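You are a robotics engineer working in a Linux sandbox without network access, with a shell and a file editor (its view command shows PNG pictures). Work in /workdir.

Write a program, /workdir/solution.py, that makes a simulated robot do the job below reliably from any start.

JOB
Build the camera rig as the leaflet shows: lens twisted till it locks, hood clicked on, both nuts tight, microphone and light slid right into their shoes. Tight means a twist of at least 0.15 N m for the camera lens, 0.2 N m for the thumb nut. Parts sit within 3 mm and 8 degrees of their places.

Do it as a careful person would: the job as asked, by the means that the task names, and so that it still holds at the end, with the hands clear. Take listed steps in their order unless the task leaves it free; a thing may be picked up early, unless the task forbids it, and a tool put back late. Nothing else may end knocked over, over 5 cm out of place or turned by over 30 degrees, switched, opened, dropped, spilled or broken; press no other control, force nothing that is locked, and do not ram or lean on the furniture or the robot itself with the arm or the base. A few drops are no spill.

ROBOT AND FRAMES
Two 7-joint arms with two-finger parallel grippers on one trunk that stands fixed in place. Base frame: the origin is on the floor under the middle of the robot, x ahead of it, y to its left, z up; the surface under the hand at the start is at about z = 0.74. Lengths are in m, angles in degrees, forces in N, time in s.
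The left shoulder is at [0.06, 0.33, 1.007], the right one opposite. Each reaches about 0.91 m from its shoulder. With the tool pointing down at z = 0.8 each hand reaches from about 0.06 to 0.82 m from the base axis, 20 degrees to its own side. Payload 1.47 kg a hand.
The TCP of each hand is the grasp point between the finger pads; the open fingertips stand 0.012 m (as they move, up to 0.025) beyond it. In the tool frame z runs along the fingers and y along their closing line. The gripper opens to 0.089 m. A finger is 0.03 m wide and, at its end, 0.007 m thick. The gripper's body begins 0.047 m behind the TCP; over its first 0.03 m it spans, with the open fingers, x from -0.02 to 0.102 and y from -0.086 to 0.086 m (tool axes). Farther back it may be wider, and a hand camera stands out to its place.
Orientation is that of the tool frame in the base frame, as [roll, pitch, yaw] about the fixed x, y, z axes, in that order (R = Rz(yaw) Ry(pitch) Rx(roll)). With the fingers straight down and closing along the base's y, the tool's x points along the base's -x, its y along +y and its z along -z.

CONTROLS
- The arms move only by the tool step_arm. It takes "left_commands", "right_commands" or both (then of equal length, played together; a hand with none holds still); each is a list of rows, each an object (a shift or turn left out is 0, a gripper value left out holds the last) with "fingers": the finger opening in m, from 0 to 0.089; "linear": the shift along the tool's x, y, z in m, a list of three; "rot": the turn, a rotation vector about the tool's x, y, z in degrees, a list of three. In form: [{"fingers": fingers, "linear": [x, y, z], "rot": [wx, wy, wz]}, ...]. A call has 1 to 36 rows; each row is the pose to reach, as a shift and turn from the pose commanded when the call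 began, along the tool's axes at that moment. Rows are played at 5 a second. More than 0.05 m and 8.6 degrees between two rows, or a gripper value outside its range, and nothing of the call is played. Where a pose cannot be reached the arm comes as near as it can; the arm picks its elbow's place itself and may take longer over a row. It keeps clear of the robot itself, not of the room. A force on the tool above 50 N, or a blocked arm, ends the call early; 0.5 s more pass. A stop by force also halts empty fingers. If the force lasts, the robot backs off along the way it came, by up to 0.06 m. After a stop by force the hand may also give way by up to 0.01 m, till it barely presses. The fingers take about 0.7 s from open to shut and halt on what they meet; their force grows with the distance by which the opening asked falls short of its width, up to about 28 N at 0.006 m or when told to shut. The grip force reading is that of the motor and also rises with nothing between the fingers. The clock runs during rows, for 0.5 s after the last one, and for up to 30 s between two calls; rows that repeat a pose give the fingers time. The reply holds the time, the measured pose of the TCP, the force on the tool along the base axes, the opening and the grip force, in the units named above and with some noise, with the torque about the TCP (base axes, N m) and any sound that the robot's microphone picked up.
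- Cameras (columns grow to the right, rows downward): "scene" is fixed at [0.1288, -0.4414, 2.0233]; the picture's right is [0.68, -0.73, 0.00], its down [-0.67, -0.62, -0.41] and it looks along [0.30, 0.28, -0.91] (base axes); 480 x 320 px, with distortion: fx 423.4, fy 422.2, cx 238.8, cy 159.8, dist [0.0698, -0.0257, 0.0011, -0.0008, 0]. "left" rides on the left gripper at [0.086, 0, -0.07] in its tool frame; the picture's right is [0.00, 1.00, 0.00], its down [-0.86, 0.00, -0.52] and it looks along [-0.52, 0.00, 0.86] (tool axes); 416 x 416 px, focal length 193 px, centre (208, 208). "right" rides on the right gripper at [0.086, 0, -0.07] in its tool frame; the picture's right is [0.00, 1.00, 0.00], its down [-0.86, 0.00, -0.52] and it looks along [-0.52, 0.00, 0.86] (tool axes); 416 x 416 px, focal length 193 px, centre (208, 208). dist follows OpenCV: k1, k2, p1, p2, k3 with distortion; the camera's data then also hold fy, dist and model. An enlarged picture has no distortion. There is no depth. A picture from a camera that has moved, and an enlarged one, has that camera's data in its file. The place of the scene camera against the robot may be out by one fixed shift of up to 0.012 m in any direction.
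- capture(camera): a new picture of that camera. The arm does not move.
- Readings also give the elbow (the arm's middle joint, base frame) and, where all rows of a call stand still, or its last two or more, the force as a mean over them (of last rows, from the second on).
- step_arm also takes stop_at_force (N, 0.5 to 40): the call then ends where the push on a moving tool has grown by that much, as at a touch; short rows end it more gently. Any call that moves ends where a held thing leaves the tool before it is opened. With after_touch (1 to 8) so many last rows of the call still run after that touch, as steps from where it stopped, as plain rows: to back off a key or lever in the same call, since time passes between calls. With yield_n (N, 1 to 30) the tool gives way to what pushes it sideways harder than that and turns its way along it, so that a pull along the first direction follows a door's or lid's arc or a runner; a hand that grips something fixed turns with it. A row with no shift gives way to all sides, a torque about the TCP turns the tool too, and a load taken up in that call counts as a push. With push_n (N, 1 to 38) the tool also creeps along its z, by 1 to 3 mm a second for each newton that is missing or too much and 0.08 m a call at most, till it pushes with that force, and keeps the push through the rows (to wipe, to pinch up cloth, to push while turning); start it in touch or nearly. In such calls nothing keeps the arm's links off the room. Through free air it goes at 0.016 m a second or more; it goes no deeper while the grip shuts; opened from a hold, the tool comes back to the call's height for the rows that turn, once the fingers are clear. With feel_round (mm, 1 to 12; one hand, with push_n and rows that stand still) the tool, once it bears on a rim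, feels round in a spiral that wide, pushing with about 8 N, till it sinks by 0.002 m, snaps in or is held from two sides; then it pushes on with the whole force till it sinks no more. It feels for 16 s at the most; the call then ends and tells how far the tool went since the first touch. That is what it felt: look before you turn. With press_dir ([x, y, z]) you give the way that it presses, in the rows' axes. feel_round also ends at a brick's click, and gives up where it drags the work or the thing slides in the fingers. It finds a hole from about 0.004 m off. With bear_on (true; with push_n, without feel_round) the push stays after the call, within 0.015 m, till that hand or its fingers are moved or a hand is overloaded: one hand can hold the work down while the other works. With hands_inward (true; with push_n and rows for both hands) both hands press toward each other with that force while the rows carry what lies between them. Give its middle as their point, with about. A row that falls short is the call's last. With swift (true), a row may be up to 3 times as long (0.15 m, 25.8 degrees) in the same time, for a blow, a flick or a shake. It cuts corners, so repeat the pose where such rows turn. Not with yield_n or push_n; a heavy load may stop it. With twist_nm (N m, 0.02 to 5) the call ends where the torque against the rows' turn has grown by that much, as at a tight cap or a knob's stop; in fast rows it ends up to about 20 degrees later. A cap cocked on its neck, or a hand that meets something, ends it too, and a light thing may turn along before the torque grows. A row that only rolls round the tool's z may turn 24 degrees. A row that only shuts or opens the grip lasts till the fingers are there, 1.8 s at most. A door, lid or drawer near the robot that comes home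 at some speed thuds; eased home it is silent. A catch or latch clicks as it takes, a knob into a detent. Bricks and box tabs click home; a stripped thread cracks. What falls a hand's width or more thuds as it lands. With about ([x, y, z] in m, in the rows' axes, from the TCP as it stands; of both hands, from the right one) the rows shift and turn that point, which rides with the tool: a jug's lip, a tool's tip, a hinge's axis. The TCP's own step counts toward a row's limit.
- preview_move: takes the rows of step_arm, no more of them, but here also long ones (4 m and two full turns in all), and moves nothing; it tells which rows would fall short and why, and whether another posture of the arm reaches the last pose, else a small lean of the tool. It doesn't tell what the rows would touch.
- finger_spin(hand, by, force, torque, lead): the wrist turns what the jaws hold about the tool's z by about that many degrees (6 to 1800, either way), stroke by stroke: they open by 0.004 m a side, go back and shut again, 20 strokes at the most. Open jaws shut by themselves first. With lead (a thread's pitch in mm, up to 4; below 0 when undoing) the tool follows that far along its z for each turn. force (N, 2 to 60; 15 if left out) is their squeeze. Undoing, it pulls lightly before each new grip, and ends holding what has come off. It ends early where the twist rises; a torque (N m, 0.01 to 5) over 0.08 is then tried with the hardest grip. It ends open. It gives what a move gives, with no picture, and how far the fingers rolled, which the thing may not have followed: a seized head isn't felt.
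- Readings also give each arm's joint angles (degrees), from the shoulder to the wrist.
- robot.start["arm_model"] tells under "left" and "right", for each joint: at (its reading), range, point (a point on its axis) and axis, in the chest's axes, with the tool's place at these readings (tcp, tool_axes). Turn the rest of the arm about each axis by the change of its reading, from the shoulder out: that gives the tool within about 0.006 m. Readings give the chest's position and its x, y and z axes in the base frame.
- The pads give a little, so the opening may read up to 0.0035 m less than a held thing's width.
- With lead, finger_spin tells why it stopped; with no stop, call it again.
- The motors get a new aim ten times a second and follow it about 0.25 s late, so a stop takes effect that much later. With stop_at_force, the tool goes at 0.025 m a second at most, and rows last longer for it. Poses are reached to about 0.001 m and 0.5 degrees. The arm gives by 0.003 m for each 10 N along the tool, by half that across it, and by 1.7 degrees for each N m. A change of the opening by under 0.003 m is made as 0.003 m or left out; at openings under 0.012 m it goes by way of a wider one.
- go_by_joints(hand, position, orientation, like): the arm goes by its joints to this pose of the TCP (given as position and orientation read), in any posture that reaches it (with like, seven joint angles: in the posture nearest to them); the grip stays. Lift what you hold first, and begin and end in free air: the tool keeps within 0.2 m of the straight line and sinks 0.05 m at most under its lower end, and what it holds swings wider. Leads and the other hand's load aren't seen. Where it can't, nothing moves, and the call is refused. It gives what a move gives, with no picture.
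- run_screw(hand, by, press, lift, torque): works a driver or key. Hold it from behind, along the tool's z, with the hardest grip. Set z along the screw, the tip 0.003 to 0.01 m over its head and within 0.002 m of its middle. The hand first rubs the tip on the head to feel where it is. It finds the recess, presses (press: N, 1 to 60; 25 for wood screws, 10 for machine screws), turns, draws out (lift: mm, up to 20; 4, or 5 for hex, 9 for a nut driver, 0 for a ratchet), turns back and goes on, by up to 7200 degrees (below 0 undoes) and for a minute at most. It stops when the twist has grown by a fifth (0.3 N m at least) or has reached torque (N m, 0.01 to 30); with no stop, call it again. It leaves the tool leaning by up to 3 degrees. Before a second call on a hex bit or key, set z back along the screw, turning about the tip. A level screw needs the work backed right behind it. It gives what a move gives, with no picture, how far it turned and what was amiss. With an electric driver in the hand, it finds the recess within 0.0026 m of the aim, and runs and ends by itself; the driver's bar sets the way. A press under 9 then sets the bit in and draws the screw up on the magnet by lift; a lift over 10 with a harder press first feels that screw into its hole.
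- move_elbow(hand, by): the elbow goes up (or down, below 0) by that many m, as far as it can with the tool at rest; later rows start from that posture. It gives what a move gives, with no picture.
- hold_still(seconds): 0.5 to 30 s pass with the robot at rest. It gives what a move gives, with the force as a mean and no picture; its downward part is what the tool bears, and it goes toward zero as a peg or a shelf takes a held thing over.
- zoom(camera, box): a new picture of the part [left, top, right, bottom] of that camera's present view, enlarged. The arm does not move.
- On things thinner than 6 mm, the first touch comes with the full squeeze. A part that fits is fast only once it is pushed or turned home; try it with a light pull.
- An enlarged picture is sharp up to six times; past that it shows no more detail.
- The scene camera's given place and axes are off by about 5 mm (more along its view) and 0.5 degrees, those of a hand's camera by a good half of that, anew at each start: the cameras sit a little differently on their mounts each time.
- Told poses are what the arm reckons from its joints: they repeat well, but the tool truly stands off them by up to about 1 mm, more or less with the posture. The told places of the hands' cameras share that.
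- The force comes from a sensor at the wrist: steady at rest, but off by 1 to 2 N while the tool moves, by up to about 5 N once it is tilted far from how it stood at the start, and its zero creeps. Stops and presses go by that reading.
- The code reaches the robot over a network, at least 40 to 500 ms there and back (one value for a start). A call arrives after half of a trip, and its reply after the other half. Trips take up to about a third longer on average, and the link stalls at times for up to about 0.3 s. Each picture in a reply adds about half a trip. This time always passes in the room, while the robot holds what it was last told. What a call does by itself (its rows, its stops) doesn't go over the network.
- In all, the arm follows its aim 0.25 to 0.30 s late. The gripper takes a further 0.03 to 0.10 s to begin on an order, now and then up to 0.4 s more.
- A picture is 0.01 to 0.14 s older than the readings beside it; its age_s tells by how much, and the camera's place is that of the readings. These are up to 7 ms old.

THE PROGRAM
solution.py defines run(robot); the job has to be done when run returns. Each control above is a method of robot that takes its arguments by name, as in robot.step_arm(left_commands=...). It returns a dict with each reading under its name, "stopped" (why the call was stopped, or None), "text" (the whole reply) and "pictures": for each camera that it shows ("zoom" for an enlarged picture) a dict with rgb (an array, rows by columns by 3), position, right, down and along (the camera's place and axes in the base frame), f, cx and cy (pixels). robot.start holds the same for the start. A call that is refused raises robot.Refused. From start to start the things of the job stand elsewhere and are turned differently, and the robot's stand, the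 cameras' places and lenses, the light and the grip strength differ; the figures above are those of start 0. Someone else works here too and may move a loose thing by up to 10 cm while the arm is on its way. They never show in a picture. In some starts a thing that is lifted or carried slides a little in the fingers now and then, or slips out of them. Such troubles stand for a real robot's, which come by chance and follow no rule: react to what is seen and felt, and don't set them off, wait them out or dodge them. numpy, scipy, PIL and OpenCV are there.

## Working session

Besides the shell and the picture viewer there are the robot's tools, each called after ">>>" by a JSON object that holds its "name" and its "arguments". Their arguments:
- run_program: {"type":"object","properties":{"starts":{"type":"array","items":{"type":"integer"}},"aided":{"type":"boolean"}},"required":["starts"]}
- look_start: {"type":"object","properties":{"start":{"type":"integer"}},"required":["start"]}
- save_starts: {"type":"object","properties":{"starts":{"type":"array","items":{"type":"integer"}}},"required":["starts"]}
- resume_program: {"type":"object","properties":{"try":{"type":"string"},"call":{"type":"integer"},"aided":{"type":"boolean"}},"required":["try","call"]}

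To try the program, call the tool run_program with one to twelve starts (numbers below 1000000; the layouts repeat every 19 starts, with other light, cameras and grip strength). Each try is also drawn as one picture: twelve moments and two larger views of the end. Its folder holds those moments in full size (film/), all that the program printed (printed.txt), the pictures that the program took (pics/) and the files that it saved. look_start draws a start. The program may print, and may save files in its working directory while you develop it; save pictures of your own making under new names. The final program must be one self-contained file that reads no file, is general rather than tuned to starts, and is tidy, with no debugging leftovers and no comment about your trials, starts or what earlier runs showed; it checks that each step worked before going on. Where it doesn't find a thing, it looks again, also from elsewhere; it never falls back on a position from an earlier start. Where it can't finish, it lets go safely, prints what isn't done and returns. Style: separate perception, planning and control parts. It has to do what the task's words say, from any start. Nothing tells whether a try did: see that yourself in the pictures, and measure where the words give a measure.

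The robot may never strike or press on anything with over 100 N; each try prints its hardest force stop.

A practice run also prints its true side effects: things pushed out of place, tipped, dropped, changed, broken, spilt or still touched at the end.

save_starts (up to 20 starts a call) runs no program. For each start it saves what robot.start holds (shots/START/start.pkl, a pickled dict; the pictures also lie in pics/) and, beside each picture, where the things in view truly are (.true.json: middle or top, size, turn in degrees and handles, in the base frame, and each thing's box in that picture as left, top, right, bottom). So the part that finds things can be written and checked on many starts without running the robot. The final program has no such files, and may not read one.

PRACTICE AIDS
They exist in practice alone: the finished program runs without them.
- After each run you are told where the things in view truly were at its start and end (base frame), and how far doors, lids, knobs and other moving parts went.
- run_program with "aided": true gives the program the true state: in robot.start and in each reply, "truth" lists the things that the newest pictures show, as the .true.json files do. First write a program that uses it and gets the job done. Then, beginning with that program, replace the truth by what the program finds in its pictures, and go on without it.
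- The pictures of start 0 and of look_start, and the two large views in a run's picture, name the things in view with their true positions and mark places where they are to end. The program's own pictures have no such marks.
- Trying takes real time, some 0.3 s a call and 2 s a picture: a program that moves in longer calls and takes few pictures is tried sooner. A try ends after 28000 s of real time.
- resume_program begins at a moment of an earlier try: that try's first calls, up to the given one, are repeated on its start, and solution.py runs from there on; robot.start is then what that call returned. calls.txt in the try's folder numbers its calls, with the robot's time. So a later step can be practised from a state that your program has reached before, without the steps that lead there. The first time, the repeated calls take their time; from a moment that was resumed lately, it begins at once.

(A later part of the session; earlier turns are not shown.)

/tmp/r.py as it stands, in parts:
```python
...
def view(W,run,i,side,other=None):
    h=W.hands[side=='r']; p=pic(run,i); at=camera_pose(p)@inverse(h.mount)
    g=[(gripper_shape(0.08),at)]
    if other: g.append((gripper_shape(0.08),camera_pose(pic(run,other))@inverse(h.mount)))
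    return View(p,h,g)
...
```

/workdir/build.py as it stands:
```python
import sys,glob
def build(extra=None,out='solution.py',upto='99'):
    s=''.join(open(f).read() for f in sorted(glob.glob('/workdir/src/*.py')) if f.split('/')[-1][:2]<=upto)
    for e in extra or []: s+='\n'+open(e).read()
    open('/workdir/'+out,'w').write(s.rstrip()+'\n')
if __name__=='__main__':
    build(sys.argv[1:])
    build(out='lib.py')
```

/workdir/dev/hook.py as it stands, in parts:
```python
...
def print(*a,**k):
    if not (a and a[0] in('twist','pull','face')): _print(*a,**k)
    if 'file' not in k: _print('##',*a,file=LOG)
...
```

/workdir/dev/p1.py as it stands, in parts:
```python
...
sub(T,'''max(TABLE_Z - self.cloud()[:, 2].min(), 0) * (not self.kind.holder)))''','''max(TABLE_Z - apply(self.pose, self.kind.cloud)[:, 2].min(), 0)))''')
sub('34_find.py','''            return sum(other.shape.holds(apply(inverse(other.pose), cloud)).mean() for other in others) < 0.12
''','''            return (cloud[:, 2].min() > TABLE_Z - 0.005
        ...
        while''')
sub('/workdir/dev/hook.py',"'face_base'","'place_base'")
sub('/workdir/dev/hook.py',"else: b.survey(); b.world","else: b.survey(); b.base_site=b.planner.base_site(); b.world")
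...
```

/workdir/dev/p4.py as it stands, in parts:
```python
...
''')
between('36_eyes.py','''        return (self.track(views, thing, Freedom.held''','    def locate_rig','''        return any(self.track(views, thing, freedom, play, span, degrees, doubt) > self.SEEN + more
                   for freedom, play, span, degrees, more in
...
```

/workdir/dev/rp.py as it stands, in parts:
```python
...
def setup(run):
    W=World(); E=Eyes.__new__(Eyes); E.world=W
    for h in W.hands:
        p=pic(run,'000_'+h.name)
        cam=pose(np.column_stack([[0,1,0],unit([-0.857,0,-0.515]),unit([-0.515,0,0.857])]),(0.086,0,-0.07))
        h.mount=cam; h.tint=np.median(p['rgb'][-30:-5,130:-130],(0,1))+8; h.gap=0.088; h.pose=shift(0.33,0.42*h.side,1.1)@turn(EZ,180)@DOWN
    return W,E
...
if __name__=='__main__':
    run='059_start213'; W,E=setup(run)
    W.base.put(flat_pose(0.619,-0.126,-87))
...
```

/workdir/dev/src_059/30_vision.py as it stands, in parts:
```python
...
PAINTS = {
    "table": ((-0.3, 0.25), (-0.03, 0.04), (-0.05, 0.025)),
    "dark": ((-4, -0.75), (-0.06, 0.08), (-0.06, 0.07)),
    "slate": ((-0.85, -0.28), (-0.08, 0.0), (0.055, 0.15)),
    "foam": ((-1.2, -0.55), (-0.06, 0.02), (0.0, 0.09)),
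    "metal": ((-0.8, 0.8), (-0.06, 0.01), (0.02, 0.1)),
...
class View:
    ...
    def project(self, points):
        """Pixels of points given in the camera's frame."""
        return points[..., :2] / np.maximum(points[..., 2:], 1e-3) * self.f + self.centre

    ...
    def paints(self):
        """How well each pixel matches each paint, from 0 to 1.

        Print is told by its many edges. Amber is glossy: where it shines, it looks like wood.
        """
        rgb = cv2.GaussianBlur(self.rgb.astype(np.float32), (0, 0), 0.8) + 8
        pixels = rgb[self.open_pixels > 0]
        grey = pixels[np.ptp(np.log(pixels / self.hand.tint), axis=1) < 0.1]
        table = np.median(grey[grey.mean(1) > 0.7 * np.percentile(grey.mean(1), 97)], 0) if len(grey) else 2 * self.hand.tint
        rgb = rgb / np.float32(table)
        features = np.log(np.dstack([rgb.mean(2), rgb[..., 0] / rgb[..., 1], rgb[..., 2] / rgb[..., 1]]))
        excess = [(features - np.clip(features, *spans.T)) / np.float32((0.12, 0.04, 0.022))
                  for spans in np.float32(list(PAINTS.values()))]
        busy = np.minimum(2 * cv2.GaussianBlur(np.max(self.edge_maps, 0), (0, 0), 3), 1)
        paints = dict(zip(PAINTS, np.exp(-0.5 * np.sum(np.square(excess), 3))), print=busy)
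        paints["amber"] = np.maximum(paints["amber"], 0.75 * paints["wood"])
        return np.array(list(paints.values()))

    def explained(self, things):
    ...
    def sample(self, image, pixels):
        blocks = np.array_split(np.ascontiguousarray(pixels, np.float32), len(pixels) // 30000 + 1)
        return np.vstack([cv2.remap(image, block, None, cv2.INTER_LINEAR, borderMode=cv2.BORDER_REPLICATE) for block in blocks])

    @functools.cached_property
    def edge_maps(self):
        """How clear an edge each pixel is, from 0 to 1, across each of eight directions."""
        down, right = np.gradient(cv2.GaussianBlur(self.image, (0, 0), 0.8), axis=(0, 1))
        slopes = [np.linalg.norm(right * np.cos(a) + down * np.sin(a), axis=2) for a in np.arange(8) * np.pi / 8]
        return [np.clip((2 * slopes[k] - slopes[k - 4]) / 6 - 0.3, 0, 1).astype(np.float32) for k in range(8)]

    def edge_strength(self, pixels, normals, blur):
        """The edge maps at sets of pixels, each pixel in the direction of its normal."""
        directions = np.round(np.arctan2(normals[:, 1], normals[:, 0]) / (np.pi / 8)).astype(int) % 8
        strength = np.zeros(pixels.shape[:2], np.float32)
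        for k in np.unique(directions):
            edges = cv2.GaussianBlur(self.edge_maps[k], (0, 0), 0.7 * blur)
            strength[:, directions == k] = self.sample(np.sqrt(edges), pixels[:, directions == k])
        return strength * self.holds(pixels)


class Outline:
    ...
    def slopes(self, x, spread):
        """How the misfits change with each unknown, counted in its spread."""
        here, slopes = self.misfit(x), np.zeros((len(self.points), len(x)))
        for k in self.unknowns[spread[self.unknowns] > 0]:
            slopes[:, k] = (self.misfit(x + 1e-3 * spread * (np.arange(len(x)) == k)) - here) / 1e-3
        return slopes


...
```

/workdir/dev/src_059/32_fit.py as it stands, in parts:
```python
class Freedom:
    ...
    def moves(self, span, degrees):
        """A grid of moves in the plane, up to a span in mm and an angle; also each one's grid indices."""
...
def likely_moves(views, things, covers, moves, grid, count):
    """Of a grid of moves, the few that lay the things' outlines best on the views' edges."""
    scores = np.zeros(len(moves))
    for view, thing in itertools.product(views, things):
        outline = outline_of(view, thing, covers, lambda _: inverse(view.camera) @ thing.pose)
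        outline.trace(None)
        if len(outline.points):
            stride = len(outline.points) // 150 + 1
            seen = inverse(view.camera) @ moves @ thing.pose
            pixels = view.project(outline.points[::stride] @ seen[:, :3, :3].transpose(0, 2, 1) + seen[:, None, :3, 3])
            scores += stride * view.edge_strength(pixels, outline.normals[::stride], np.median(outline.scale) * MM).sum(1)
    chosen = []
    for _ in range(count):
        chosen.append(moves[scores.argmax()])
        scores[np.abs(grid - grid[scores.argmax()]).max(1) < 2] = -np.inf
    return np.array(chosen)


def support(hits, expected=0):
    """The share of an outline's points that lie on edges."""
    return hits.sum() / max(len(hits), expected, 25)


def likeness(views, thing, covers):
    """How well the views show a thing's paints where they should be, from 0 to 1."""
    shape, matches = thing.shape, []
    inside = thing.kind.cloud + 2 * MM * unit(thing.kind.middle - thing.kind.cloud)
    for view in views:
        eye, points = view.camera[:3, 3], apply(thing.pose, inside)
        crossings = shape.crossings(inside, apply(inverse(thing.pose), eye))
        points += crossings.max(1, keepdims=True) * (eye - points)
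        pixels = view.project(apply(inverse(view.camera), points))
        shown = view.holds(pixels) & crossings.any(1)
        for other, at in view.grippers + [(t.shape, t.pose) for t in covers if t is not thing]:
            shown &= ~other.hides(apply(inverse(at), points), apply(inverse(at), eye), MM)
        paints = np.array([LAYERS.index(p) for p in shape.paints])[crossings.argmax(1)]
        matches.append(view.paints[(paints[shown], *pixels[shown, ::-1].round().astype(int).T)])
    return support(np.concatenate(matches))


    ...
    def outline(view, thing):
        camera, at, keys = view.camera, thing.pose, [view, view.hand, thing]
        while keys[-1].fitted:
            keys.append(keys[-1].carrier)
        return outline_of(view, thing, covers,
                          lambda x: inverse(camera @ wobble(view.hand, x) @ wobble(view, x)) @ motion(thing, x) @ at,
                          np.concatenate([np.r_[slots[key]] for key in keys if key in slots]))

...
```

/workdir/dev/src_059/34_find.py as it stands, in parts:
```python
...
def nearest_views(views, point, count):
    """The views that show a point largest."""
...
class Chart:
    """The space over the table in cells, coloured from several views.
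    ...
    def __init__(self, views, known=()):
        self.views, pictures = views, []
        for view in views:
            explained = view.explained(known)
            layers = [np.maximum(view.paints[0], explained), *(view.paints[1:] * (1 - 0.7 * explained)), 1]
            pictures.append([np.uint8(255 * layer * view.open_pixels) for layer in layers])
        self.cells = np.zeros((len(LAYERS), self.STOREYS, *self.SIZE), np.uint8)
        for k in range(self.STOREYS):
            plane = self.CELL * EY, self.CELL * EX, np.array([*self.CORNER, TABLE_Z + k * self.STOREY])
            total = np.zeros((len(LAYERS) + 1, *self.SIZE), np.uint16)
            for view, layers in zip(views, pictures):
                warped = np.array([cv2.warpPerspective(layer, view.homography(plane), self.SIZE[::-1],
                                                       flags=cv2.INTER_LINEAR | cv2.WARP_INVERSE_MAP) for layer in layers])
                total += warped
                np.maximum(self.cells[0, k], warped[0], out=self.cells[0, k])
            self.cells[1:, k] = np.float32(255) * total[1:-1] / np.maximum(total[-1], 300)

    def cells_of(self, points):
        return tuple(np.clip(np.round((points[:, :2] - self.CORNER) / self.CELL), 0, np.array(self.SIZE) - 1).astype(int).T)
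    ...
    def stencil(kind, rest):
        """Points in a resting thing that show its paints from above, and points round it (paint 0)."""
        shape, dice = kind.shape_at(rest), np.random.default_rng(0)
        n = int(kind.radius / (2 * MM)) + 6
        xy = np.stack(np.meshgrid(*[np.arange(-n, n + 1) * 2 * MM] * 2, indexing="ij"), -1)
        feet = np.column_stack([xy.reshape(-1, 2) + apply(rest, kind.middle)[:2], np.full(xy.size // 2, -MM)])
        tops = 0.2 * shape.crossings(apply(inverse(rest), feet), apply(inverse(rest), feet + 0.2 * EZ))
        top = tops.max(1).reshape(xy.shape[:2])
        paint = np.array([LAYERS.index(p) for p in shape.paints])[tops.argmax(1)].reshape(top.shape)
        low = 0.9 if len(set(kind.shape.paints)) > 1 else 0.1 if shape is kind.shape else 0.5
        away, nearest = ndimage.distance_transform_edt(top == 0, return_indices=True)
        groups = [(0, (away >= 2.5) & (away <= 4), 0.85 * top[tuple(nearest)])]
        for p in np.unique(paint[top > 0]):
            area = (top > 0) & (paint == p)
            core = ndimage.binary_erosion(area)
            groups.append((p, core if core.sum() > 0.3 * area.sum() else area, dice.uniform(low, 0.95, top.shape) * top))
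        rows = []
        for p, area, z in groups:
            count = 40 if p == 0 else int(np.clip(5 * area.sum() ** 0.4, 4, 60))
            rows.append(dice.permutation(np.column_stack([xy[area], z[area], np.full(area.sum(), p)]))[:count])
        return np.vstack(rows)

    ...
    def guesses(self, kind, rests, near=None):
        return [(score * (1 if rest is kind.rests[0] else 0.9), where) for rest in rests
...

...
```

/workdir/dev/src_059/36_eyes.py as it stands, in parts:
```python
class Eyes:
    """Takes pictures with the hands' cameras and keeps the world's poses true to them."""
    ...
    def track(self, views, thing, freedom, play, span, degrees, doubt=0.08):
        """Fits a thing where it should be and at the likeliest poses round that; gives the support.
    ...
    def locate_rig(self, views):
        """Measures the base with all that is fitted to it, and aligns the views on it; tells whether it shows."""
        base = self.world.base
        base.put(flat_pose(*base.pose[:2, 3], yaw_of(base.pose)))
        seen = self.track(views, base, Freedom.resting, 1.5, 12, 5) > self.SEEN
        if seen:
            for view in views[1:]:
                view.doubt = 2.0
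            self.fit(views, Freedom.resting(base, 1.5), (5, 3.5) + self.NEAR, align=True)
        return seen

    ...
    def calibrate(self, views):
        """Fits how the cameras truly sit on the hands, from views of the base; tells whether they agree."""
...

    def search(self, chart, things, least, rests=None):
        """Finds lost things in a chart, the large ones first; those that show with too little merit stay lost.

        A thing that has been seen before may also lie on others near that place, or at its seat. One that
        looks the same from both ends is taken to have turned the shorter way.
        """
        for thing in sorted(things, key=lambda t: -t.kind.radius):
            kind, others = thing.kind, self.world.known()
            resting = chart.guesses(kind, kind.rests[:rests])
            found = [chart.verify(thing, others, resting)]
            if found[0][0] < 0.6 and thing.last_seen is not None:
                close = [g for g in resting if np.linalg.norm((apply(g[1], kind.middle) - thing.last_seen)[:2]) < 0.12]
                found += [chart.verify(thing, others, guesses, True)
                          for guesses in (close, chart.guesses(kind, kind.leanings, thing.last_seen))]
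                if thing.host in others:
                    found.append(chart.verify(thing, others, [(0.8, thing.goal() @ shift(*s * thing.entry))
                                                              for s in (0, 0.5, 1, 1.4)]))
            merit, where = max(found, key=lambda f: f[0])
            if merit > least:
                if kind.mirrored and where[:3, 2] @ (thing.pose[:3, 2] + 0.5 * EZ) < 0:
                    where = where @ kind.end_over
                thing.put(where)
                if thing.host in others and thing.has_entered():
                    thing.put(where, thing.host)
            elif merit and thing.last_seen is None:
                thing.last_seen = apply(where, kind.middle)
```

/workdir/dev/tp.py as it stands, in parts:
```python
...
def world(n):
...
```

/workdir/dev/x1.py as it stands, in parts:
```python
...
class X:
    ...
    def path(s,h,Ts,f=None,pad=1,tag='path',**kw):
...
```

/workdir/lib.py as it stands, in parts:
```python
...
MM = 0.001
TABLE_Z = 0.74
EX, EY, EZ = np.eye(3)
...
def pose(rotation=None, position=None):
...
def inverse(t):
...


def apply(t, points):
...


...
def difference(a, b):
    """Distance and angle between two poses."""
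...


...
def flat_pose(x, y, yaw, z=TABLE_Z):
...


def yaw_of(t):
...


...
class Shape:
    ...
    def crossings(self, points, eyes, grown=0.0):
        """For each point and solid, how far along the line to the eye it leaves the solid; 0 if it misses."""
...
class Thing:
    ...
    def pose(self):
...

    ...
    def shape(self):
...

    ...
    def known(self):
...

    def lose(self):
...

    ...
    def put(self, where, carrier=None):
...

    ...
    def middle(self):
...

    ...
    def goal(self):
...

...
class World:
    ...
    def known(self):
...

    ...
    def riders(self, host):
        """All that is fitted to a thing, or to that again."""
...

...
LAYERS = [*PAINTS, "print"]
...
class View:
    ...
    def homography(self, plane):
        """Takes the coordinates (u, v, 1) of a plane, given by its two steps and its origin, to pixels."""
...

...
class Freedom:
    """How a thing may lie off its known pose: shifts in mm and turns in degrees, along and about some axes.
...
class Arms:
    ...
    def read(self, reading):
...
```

```bash
cd /workdir; grep -n "paints\b\|edge_maps\|crossings(" src/*.py | grep -v "shape.paints\|self.paints.append"; cat > /tmp/p.py <<'EOF'
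import sys; sys.path.insert(0,'/workdir/dev')
def sub(f,a,b):
    p='/workdir/src/'+f; s=open(p).read(); assert s.count(a)==1,(f,a,s.count(a)); open(p,'w').write(s.replace(a,b))
sub('30_vision.py','''        """How well each pixel matches each paint, from 0 to 1.
''','''        """How well each pixel matches each paint, from 0 to 255.
''')
sub('30_vision.py','''        excess = [(features - np.clip(features, *spans.T)) / np.float32((0.12, 0.04, 0.022))
                  for spans in np.float32(list(PAINTS.values()))]
        busy = np.minimum(2 * cv2.GaussianBlur(np.max(self.edge_maps, 0), (0, 0), 3), 1)
        paints = dict(zip(PAINTS, np.exp(-0.5 * np.sum(np.square(excess), 3))), print=busy)
        paints["amber"] = np.maximum(paints["amber"], 0.75 * paints["wood"])
        return np.array(list(paints.values()))
''','''        paints = {}
        for name, spans in PAINTS.items():
            excess = (features - np.clip(features, *np.float32(spans).T)) / np.float32((0.12, 0.04, 0.022))
            paints[name] = np.uint8(255.5 * np.exp(-0.5 * np.sum(np.square(excess), 2)))
        paints["amber"] = np.maximum(paints["amber"], np.uint8(0.75 * paints["wood"]))
        paints["print"] = np.uint8(np.minimum(2.0 * cv2.GaussianBlur(np.max(self.edge_maps, 0), (0, 0), 3), 255))
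        return np.array(list(paints.values()))
''')
sub('30_vision.py','''        """How clear an edge each pixel is, from 0 to 1, across each of eight directions."""''','''        """How clear an edge each pixel is, from 0 to 255, across each of eight directions."""''')
sub('30_vision.py','''        return [np.clip((2 * slopes[k] - slopes[k - 4]) / 6 - 0.3, 0, 1).astype(np.float32) for k in range(8)]''',
'''        return [np.uint8(255.5 * np.clip((2 * slopes[k] - slopes[k - 4]) / 6 - 0.3, 0, 1)) for k in range(8)]''')
sub('30_vision.py','''cv2.GaussianBlur(self.edge_maps[k], (0, 0), 0.7 * blur)''','''cv2.GaussianBlur(np.float32(self.edge_maps[k]) / 255, (0, 0), 0.7 * blur)''')
sub('30_vision.py','''        blocks = np.array_split(np.ascontiguousarray(pixels, np.float32), len(pixels) // 30000 + 1)
        return np.vstack([cv2.remap(image, block, None, cv2.INTER_LINEAR, borderMode=cv2.BORDER_REPLICATE) for block in blocks])
''','''        return cv2.remap(image, np.ascontiguousarray(pixels, np.float32), None, cv2.INTER_LINEAR, borderMode=cv2.BORDER_REPLICATE)
''')
sub('32_fit.py','''            stride = len(outline.points) // 150 + 1
            seen = inverse(view.camera) @ moves @ thing.pose
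            pixels = view.project(outline.points[::stride] @ seen[:, :3, :3].transpose(0, 2, 1) + seen[:, None, :3, 3])
            scores += stride * view.edge_strength(pixels, outline.normals[::stride], np.median(outline.scale) * MM).sum(1)
''','''            stride, blur = len(outline.points) // 150 + 1, np.median(outline.scale) * MM
            for batch in np.array_split(np.arange(len(moves)), len(moves) // 4000 + 1):
                seen = inverse(view.camera) @ moves[batch] @ thing.pose
                pixels = view.project(outline.points[::stride] @ seen[:, :3, :3].transpose(0, 2, 1) + seen[:, None, :3, 3])
                scores[batch] += stride * view.edge_strength(pixels, outline.normals[::stride], blur).sum(1)
''')
sub('32_fit.py','''    return support(np.concatenate(matches))''','''    return support(np.concatenate(matches) / 255)''')
sub('34_find.py','''            layers = [np.maximum(view.paints[0], explained), *(view.paints[1:] * (1 - 0.7 * explained)), 1]
            pictures.append([np.uint8(255 * layer * view.open_pixels) for layer in layers])
''','''            share = np.float32(1 - 0.7 / 255 * explained)
            layers = [np.maximum(view.paints[0], explained), *(np.uint8(share * paint) for paint in view.paints[1:]), 255]
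            pictures.append([layer * view.open_pixels for layer in layers])
''')
sub('34_find.py','''        tops = 0.2 * shape.crossings(apply(inverse(rest), feet), apply(inverse(rest), feet + 0.2 * EZ))
''','''        tops = 0.2 * np.vstack([shape.crossings(row, row + 0.2 * rest[2, :3]) for row in np.split(apply(inverse(rest), feet), len(xy))])
''')
EOF
python3 /tmp/p.py && python3 build.py && python3 dev/mem.py
```

```text
src/10_shape.py:12:        self.solids, self.paints, self.colour = [], [], "dark"
src/10_shape.py:105:    def crossings(self, points, eyes, grown=0.0):
src/10_shape.py:117:        return self.crossings(points, points + MM * EZ, -MM).any(1)
src/10_shape.py:126:            hidden[hidden] = self.crossings(points[hidden], eye, grown).any(1)
src/30_vision.py:72:    def paints(self):
src/30_vision.py:85:        busy = np.minimum(2 * cv2.GaussianBlur(np.max(self.edge_maps, 0), (0, 0), 3), 1)
src/30_vision.py:86:        paints = dict(zip(PAINTS, np.exp(-0.5 * np.sum(np.square(excess), 3))), print=busy)
src/30_vision.py:87:        paints["amber"] = np.maximum(paints["amber"], 0.75 * paints["wood"])
src/30_vision.py:88:        return np.array(list(paints.values()))
src/30_vision.py:92:        masks = np.zeros(self.paints.shape, np.uint8)
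src/30_vision.py:96:        return np.max(masks * self.paints, 0)
src/30_vision.py:109:    def edge_maps(self):
src/30_vision.py:120:            edges = cv2.GaussianBlur(self.edge_maps[k], (0, 0), 0.7 * blur)
src/32_fit.py:80:    """How well the views show a thing's paints where they should be, from 0 to 1."""
src/32_fit.py:85:        crossings = shape.crossings(inside, apply(inverse(thing.pose), eye))
src/32_fit.py:92:        matches.append(view.paints[(paints[shown], *pixels[shown, ::-1].round().astype(int).T)])
src/34_find.py:31:            layers = [np.maximum(view.paints[0], explained), *(view.paints[1:] * (1 - 0.7 * explained)), 1]
src/34_find.py:74:        """Points in a resting thing that show its paints from above, and points round it (paint 0)."""
src/34_find.py:79:        tops = 0.2 * shape.crossings(apply(inverse(rest), feet), apply(inverse(rest), feet + 0.2 * EZ))
src/34_find.py:102:        paints, low, high, stride, lifts = stencil[:, 3].astype(int), np.array((edge, edge)), np.array(self.SIZE) - edge, 1, 1
src/34_find.py:113:            for paint, k, (i, j), (m, n) in zip(paints, storeys, low + steps, high + steps):
src/34_find.py:115:            score = sums[0].astype(np.float32) * sums[1] / (255 ** 2 * np.sum(paints == 0) * np.sum(paints > 0))
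src/34_find.py:135:        """The guess at a thing's pose, apart from the others, that its edges and paints bear out best; with its merit.
src/34_find.py:137:        A holder that has been emptied has nearly the paints of a full one, so there the edges count twice.
import       VmHWM 81 RssAnon 38 RssFile 43 0.5s
world        VmHWM 92 RssAnon 42 RssFile 47 0.9s
views        VmHWM 122 RssAnon 73 RssFile 48 1.0s
chart        VmHWM 321 RssAnon 248 RssFile 50 11.6s
base         VmHWM 310 RssAnon 153 RssFile 51 12.6s
True
calib        VmHWM 232 RssAnon 161 RssFile 51 14.5s
chart        VmHWM 339 RssAnon 253 RssFile 51 23.5s
search       VmHWM 309 RssAnon 258 RssFile 51 30.6s
room         VmHWM 320 RssAnon 247 RssFile 51 30.7s
base [ 619.8 -126.3  791.6] -87; battery [ 748.4 -334.6  763.9] 9; camera [429.6 -19.8 764.2] -95; lens [ 477.7 -134.7  761.6] 0; hood [ 407.3 -236.4  750.8] 0; left grip [736.5  23.2 776.1] 0; right grip [611.7  93.9 776.2] 0; bar [ 746.4 -141.7  760.3] -86; left nut [509.8  59.6 746.2] 0; right nut [525.9 109.1 746.4] 0; microphone [396.   99.3 756.6] 54; light [ 502.4 -357.1  768.6] 154; filter [ 616.3 -333.6  773.8] 92; 9410 56721
end          VmHWM 299 RssAnon 162 RssFile 51 30.7s
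moves        VmHWM 226 RssAnon 174 RssFile 51 30.7s
```

```bash
cd /workdir; cat > /tmp/p.py <<'EOF'
def sub(f,a,b):
    p='/workdir/src/'+f; s=open(p).read(); assert s.count(a)==1,(f,a,s.count(a)); open(p,'w').write(s.replace(a,b))
sub('34_find.py','''        self.views, pictures = views, []
        for view in views:
            explained = view.explained(known)
            share = np.float32(1 - 0.7 / 255 * explained)
            layers = [np.maximum(view.paints[0], explained), *(np.uint8(share * paint) for paint in view.paints[1:]), 255]
            pictures.append([layer * view.open_pixels for layer in layers])
        self.cells = np.zeros((len(LAYERS), self.STOREYS, *self.SIZE), np.uint8)
        for k in range(self.STOREYS):
            plane = self.CELL * EY, self.CELL * EX, np.array([*self.CORNER, TABLE_Z + k * self.STOREY])
            total = np.zeros((len(LAYERS) + 1, *self.SIZE), np.uint16)
            for view, layers in zip(views, pictures):
                warped = np.array([cv2.warpPerspective(layer, view.homography(plane), self.SIZE[::-1],
                                                       flags=cv2.INTER_LINEAR | cv2.WARP_INVERSE_MAP) for layer in layers])
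                total += warped
                np.maximum(self.cells[0, k], warped[0], out=self.cells[0, k])
            self.cells[1:, k] = np.float32(255) * total[1:-1] / np.maximum(total[-1], 300)
''','''        self.views, explained = views, [view.explained(known) for view in views]
        self.cells = np.zeros((len(LAYERS), self.STOREYS, *self.SIZE), np.uint8)
        seeing = [np.maximum(storey.sum(0, np.uint16), 300) for storey in self.cast([255] * len(views))]
        for k, storey in enumerate(self.cast([np.maximum(view.paints[0], e) for view, e in zip(views, explained)])):
            self.cells[0, k] = storey.max(0)
        for p in range(1, len(LAYERS)):
            for k, storey in enumerate(self.cast([view.paints[p] * (1 - 0.7 / 255 * e) for view, e in zip(views, explained)])):
                self.cells[p, k] = np.float32(255) * storey.sum(0, np.uint16) / seeing[k]

    def cast(self, pictures):
        """Casts one picture for each view onto the storeys, from the table up."""
        pictures = [np.uint8(picture) * view.open_pixels for view, picture in zip(self.views, pictures)]
        for k in range(self.STOREYS):
            plane = self.CELL * EY, self.CELL * EX, np.array([*self.CORNER, TABLE_Z + k * self.STOREY])
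            yield np.array([cv2.warpPerspective(picture, view.homography(plane), self.SIZE[::-1],
                                                flags=cv2.INTER_LINEAR | cv2.WARP_INVERSE_MAP)
                            for view, picture in zip(self.views, pictures)]).reshape(-1, *self.SIZE)
''')
sub('34_find.py','storey.max(0)','storey.max(0, initial=0)')
sub('36_eyes.py','''        """Measures the base with all that is fitted to it, and aligns the views on it; tells whether it shows."""
        base = self.world.base
        base.put(flat_pose(*base.pose[:2, 3], yaw_of(base.pose)))
        seen = self.track(views, base, Freedom.resting, 1.5, 12, 5) > self.SEEN
''','''        """Measures the base with all that is fitted to it, and aligns the views on it; tells whether it shows.

        Views that disagree too much to show it together are tried one by one.
        """
        base = self.world.base
        base.put(flat_pose(*base.pose[:2, 3], yaw_of(base.pose)))
        seen = (self.track(views, base, Freedom.resting, 1.5, 12, 5) > self.SEEN
                or any(self.track([view], base, Freedom.resting, 1.5, 24, 8) > self.SEEN for view in views))
''')
sub('36_eyes.py','''    def search(self, chart, things, least, rests=None):''','''    def search_rig(self, chart):
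        """Finds a lost base that is half hidden by parts: where it was, or where its colours show near that."""
        base, last = self.world.base, self.world.base.pose
        for where in [last] + [where for _, where in chart.guesses(base.kind, base.kind.rests[:1])]:
            if np.all(np.less(difference(where, last), (0.15, 50))):
                base.put(where)
                views = nearest_views(chart.views, base.middle(), 4)
                if views and self.locate_rig(views):
                    return
        base.put(last)
        base.lose()

    def search(self, chart, things, least, rests=None):''')
sub('36_eyes.py','''            kind, others = thing.kind, self.world.known()
''','''            if thing is self.world.base and self.world.riders(thing):
                self.search_rig(chart)
                continue
            kind, others = thing.kind, self.world.known()
''')
EOF
python3 /tmp/p.py && python3 build.py && python3 dev/mem.py; cat > /tmp/r3.py <<'EOF'
import sys; sys.path.insert(0,'/workdir/dev')
from rp import *
run='059_start213'; W,E=setup(run)
W.base.put(flat_pose(0.619,-0.126,-87))
vs=[view(W,run,i,'r') for i in (34,36,39,42,44)]+[view(W,run,i,'l') for i in (48,51,53,56,58)]
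print(E.calibrate(vs),W.base.pose[:3,3],yaw_of(W.base.pose))
W.base.put(flat_pose(0.625,-0.128,-88))
for n,t in W.things.items():
    if t.host and n not in('filter',): t.put(t.goal(),t.host)
_t=Eyes.track
def trk(self,views,*a):
    r=_t(self,views,*a); print('  track',len(views),'%.2f'%r,end=''); return r
Eyes.track=trk
for d in ((0,0,0),(5,3,1),(15,-12,4),(40,0,0),(0,60,0),(-70,-60,20)):
    W.base.put(flat_pose(0.625+d[0]*MM,-0.128+d[1]*MM,-88+d[2])); t0=time.time()
    vs=[view(W,run,651,'r',652),view(W,run,652,'l',651)]
    print(d,E.locate_rig(vs),W.base.pose[:3,3]*1000,yaw_of(W.base.pose),'%.0fs'%(time.time()-t0),flush=True)
for d in ((0,0,0),(40,0,0),(-70,-60,20)):
    W.base.put(flat_pose(0.625+d[0]*MM,-0.128+d[1]*MM,-88+d[2])); W.base.lose(); t0=time.time()
    vs=[view(W,run,i,s) for i,s in((656,'l'),(658,'l'),(662,'r'),(664,'r'),(666,'r'))]
    E.search(Chart(vs,W.known()),[W.base],0.33)
    print(d,W.base.known,W.base.pose[:3,3]*1000,yaw_of(W.base.pose),'%.0fs'%(time.time()-t0),flush=True)
EOF
python3 /tmp/r3.py
```

```text
import       VmHWM 81 RssAnon 38 RssFile 43 0.5s
world        VmHWM 91 RssAnon 42 RssFile 46 0.8s
views        VmHWM 121 RssAnon 72 RssFile 48 0.9s
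chart        VmHWM 284 RssAnon 217 RssFile 50 11.2s
base         VmHWM 288 RssAnon 131 RssFile 51 12.2s
True
calib        VmHWM 221 RssAnon 145 RssFile 51 14.3s
chart        VmHWM 314 RssAnon 243 RssFile 51 22.1s
search       VmHWM 295 RssAnon 243 RssFile 51 28.4s
room         VmHWM 307 RssAnon 231 RssFile 51 28.5s
base [ 619.8 -126.3  791.6] -87; battery [ 748.4 -334.6  763.9] 9; camera [429.6 -19.8 764.2] -95; lens [ 477.7 -134.7  761.6] 0; hood [ 407.3 -236.4  750.8] 0; left grip [736.5  23.2 776.1] 0; right grip [611.7  93.9 776.2] 0; bar [ 746.4 -141.7  760.3] -86; left nut [509.8  59.6 746.2] 0; right nut [525.9 109.1 746.4] 0; microphone [396.   99.3 756.6] 54; light [ 502.4 -357.1  768.6] 154; filter [ 616.3 -333.6  773.8] 92; 9410 56721
end          VmHWM 282 RssAnon 145 RssFile 51 28.5s
moves        VmHWM 213 RssAnon 162 RssFile 51 28.5s
True [ 0.62 -0.13  0.74] -87.2279786630738
  track 2 0.69(0, 0, 0) True [ 623.12 -127.62  737.52] -87.96605132752634 7s
  track 2 0.67(5, 3, 1) True [ 623.22 -127.6   737.56] -87.9604196797282 6s
  track 2 0.53(15, -12, 4) True [ 623.51 -127.58  737.62] -87.93840784405776 7s
  track 2 0.19  track 1 0.70(40, 0, 0) True [ 622.29 -127.7   737.4 ] -87.94460619651412 11s
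  track 2 0.19  track 1 0.17  track 1 0.25(0, 60, 0) False [625. -68. 740.] -88.0 15s
  track 2 0.17  track 1 0.18  track 1 0.27(-70, -60, 20) False [ 555. -188.  740.] -68.0 13s
  track 4 0.74(0, 0, 0) True [ 623.96 -128.27  737.76] -88.01058941180032 14s
  track 4 0.15  track 1 0.73(40, 0, 0) True [ 623.97 -127.75  737.51] -88.0479086746822 21s
  track 4 0.09  track 1 0.09  track 1 0.08  track 1 0.13  track 1 0.17  track 4 0.75(-70, -60, 20) True [ 623.89 -128.27  737.64] -88.01152105078283 42s
```

```bash
cd /workdir; python3 build.py; cp solution.py dev/solution_060.py; rm -rf dev/src_060; cp -r src dev/src_060; awk '{ if (length($0)>130) print FILENAME": "FNR": "length($0) }' src/*.py; for s in 200 201 203; do tail -1 runs/052_start$s/calls.txt; done
```

```text
src/34_find.py: 81: 136
src/45_plan.py: 201: 134
src/45_plan.py: 574: 133
597 1546.8 s go_by_joints
618 1724.9 s go_by_joints
550 1516.3 s go_by_joints
```

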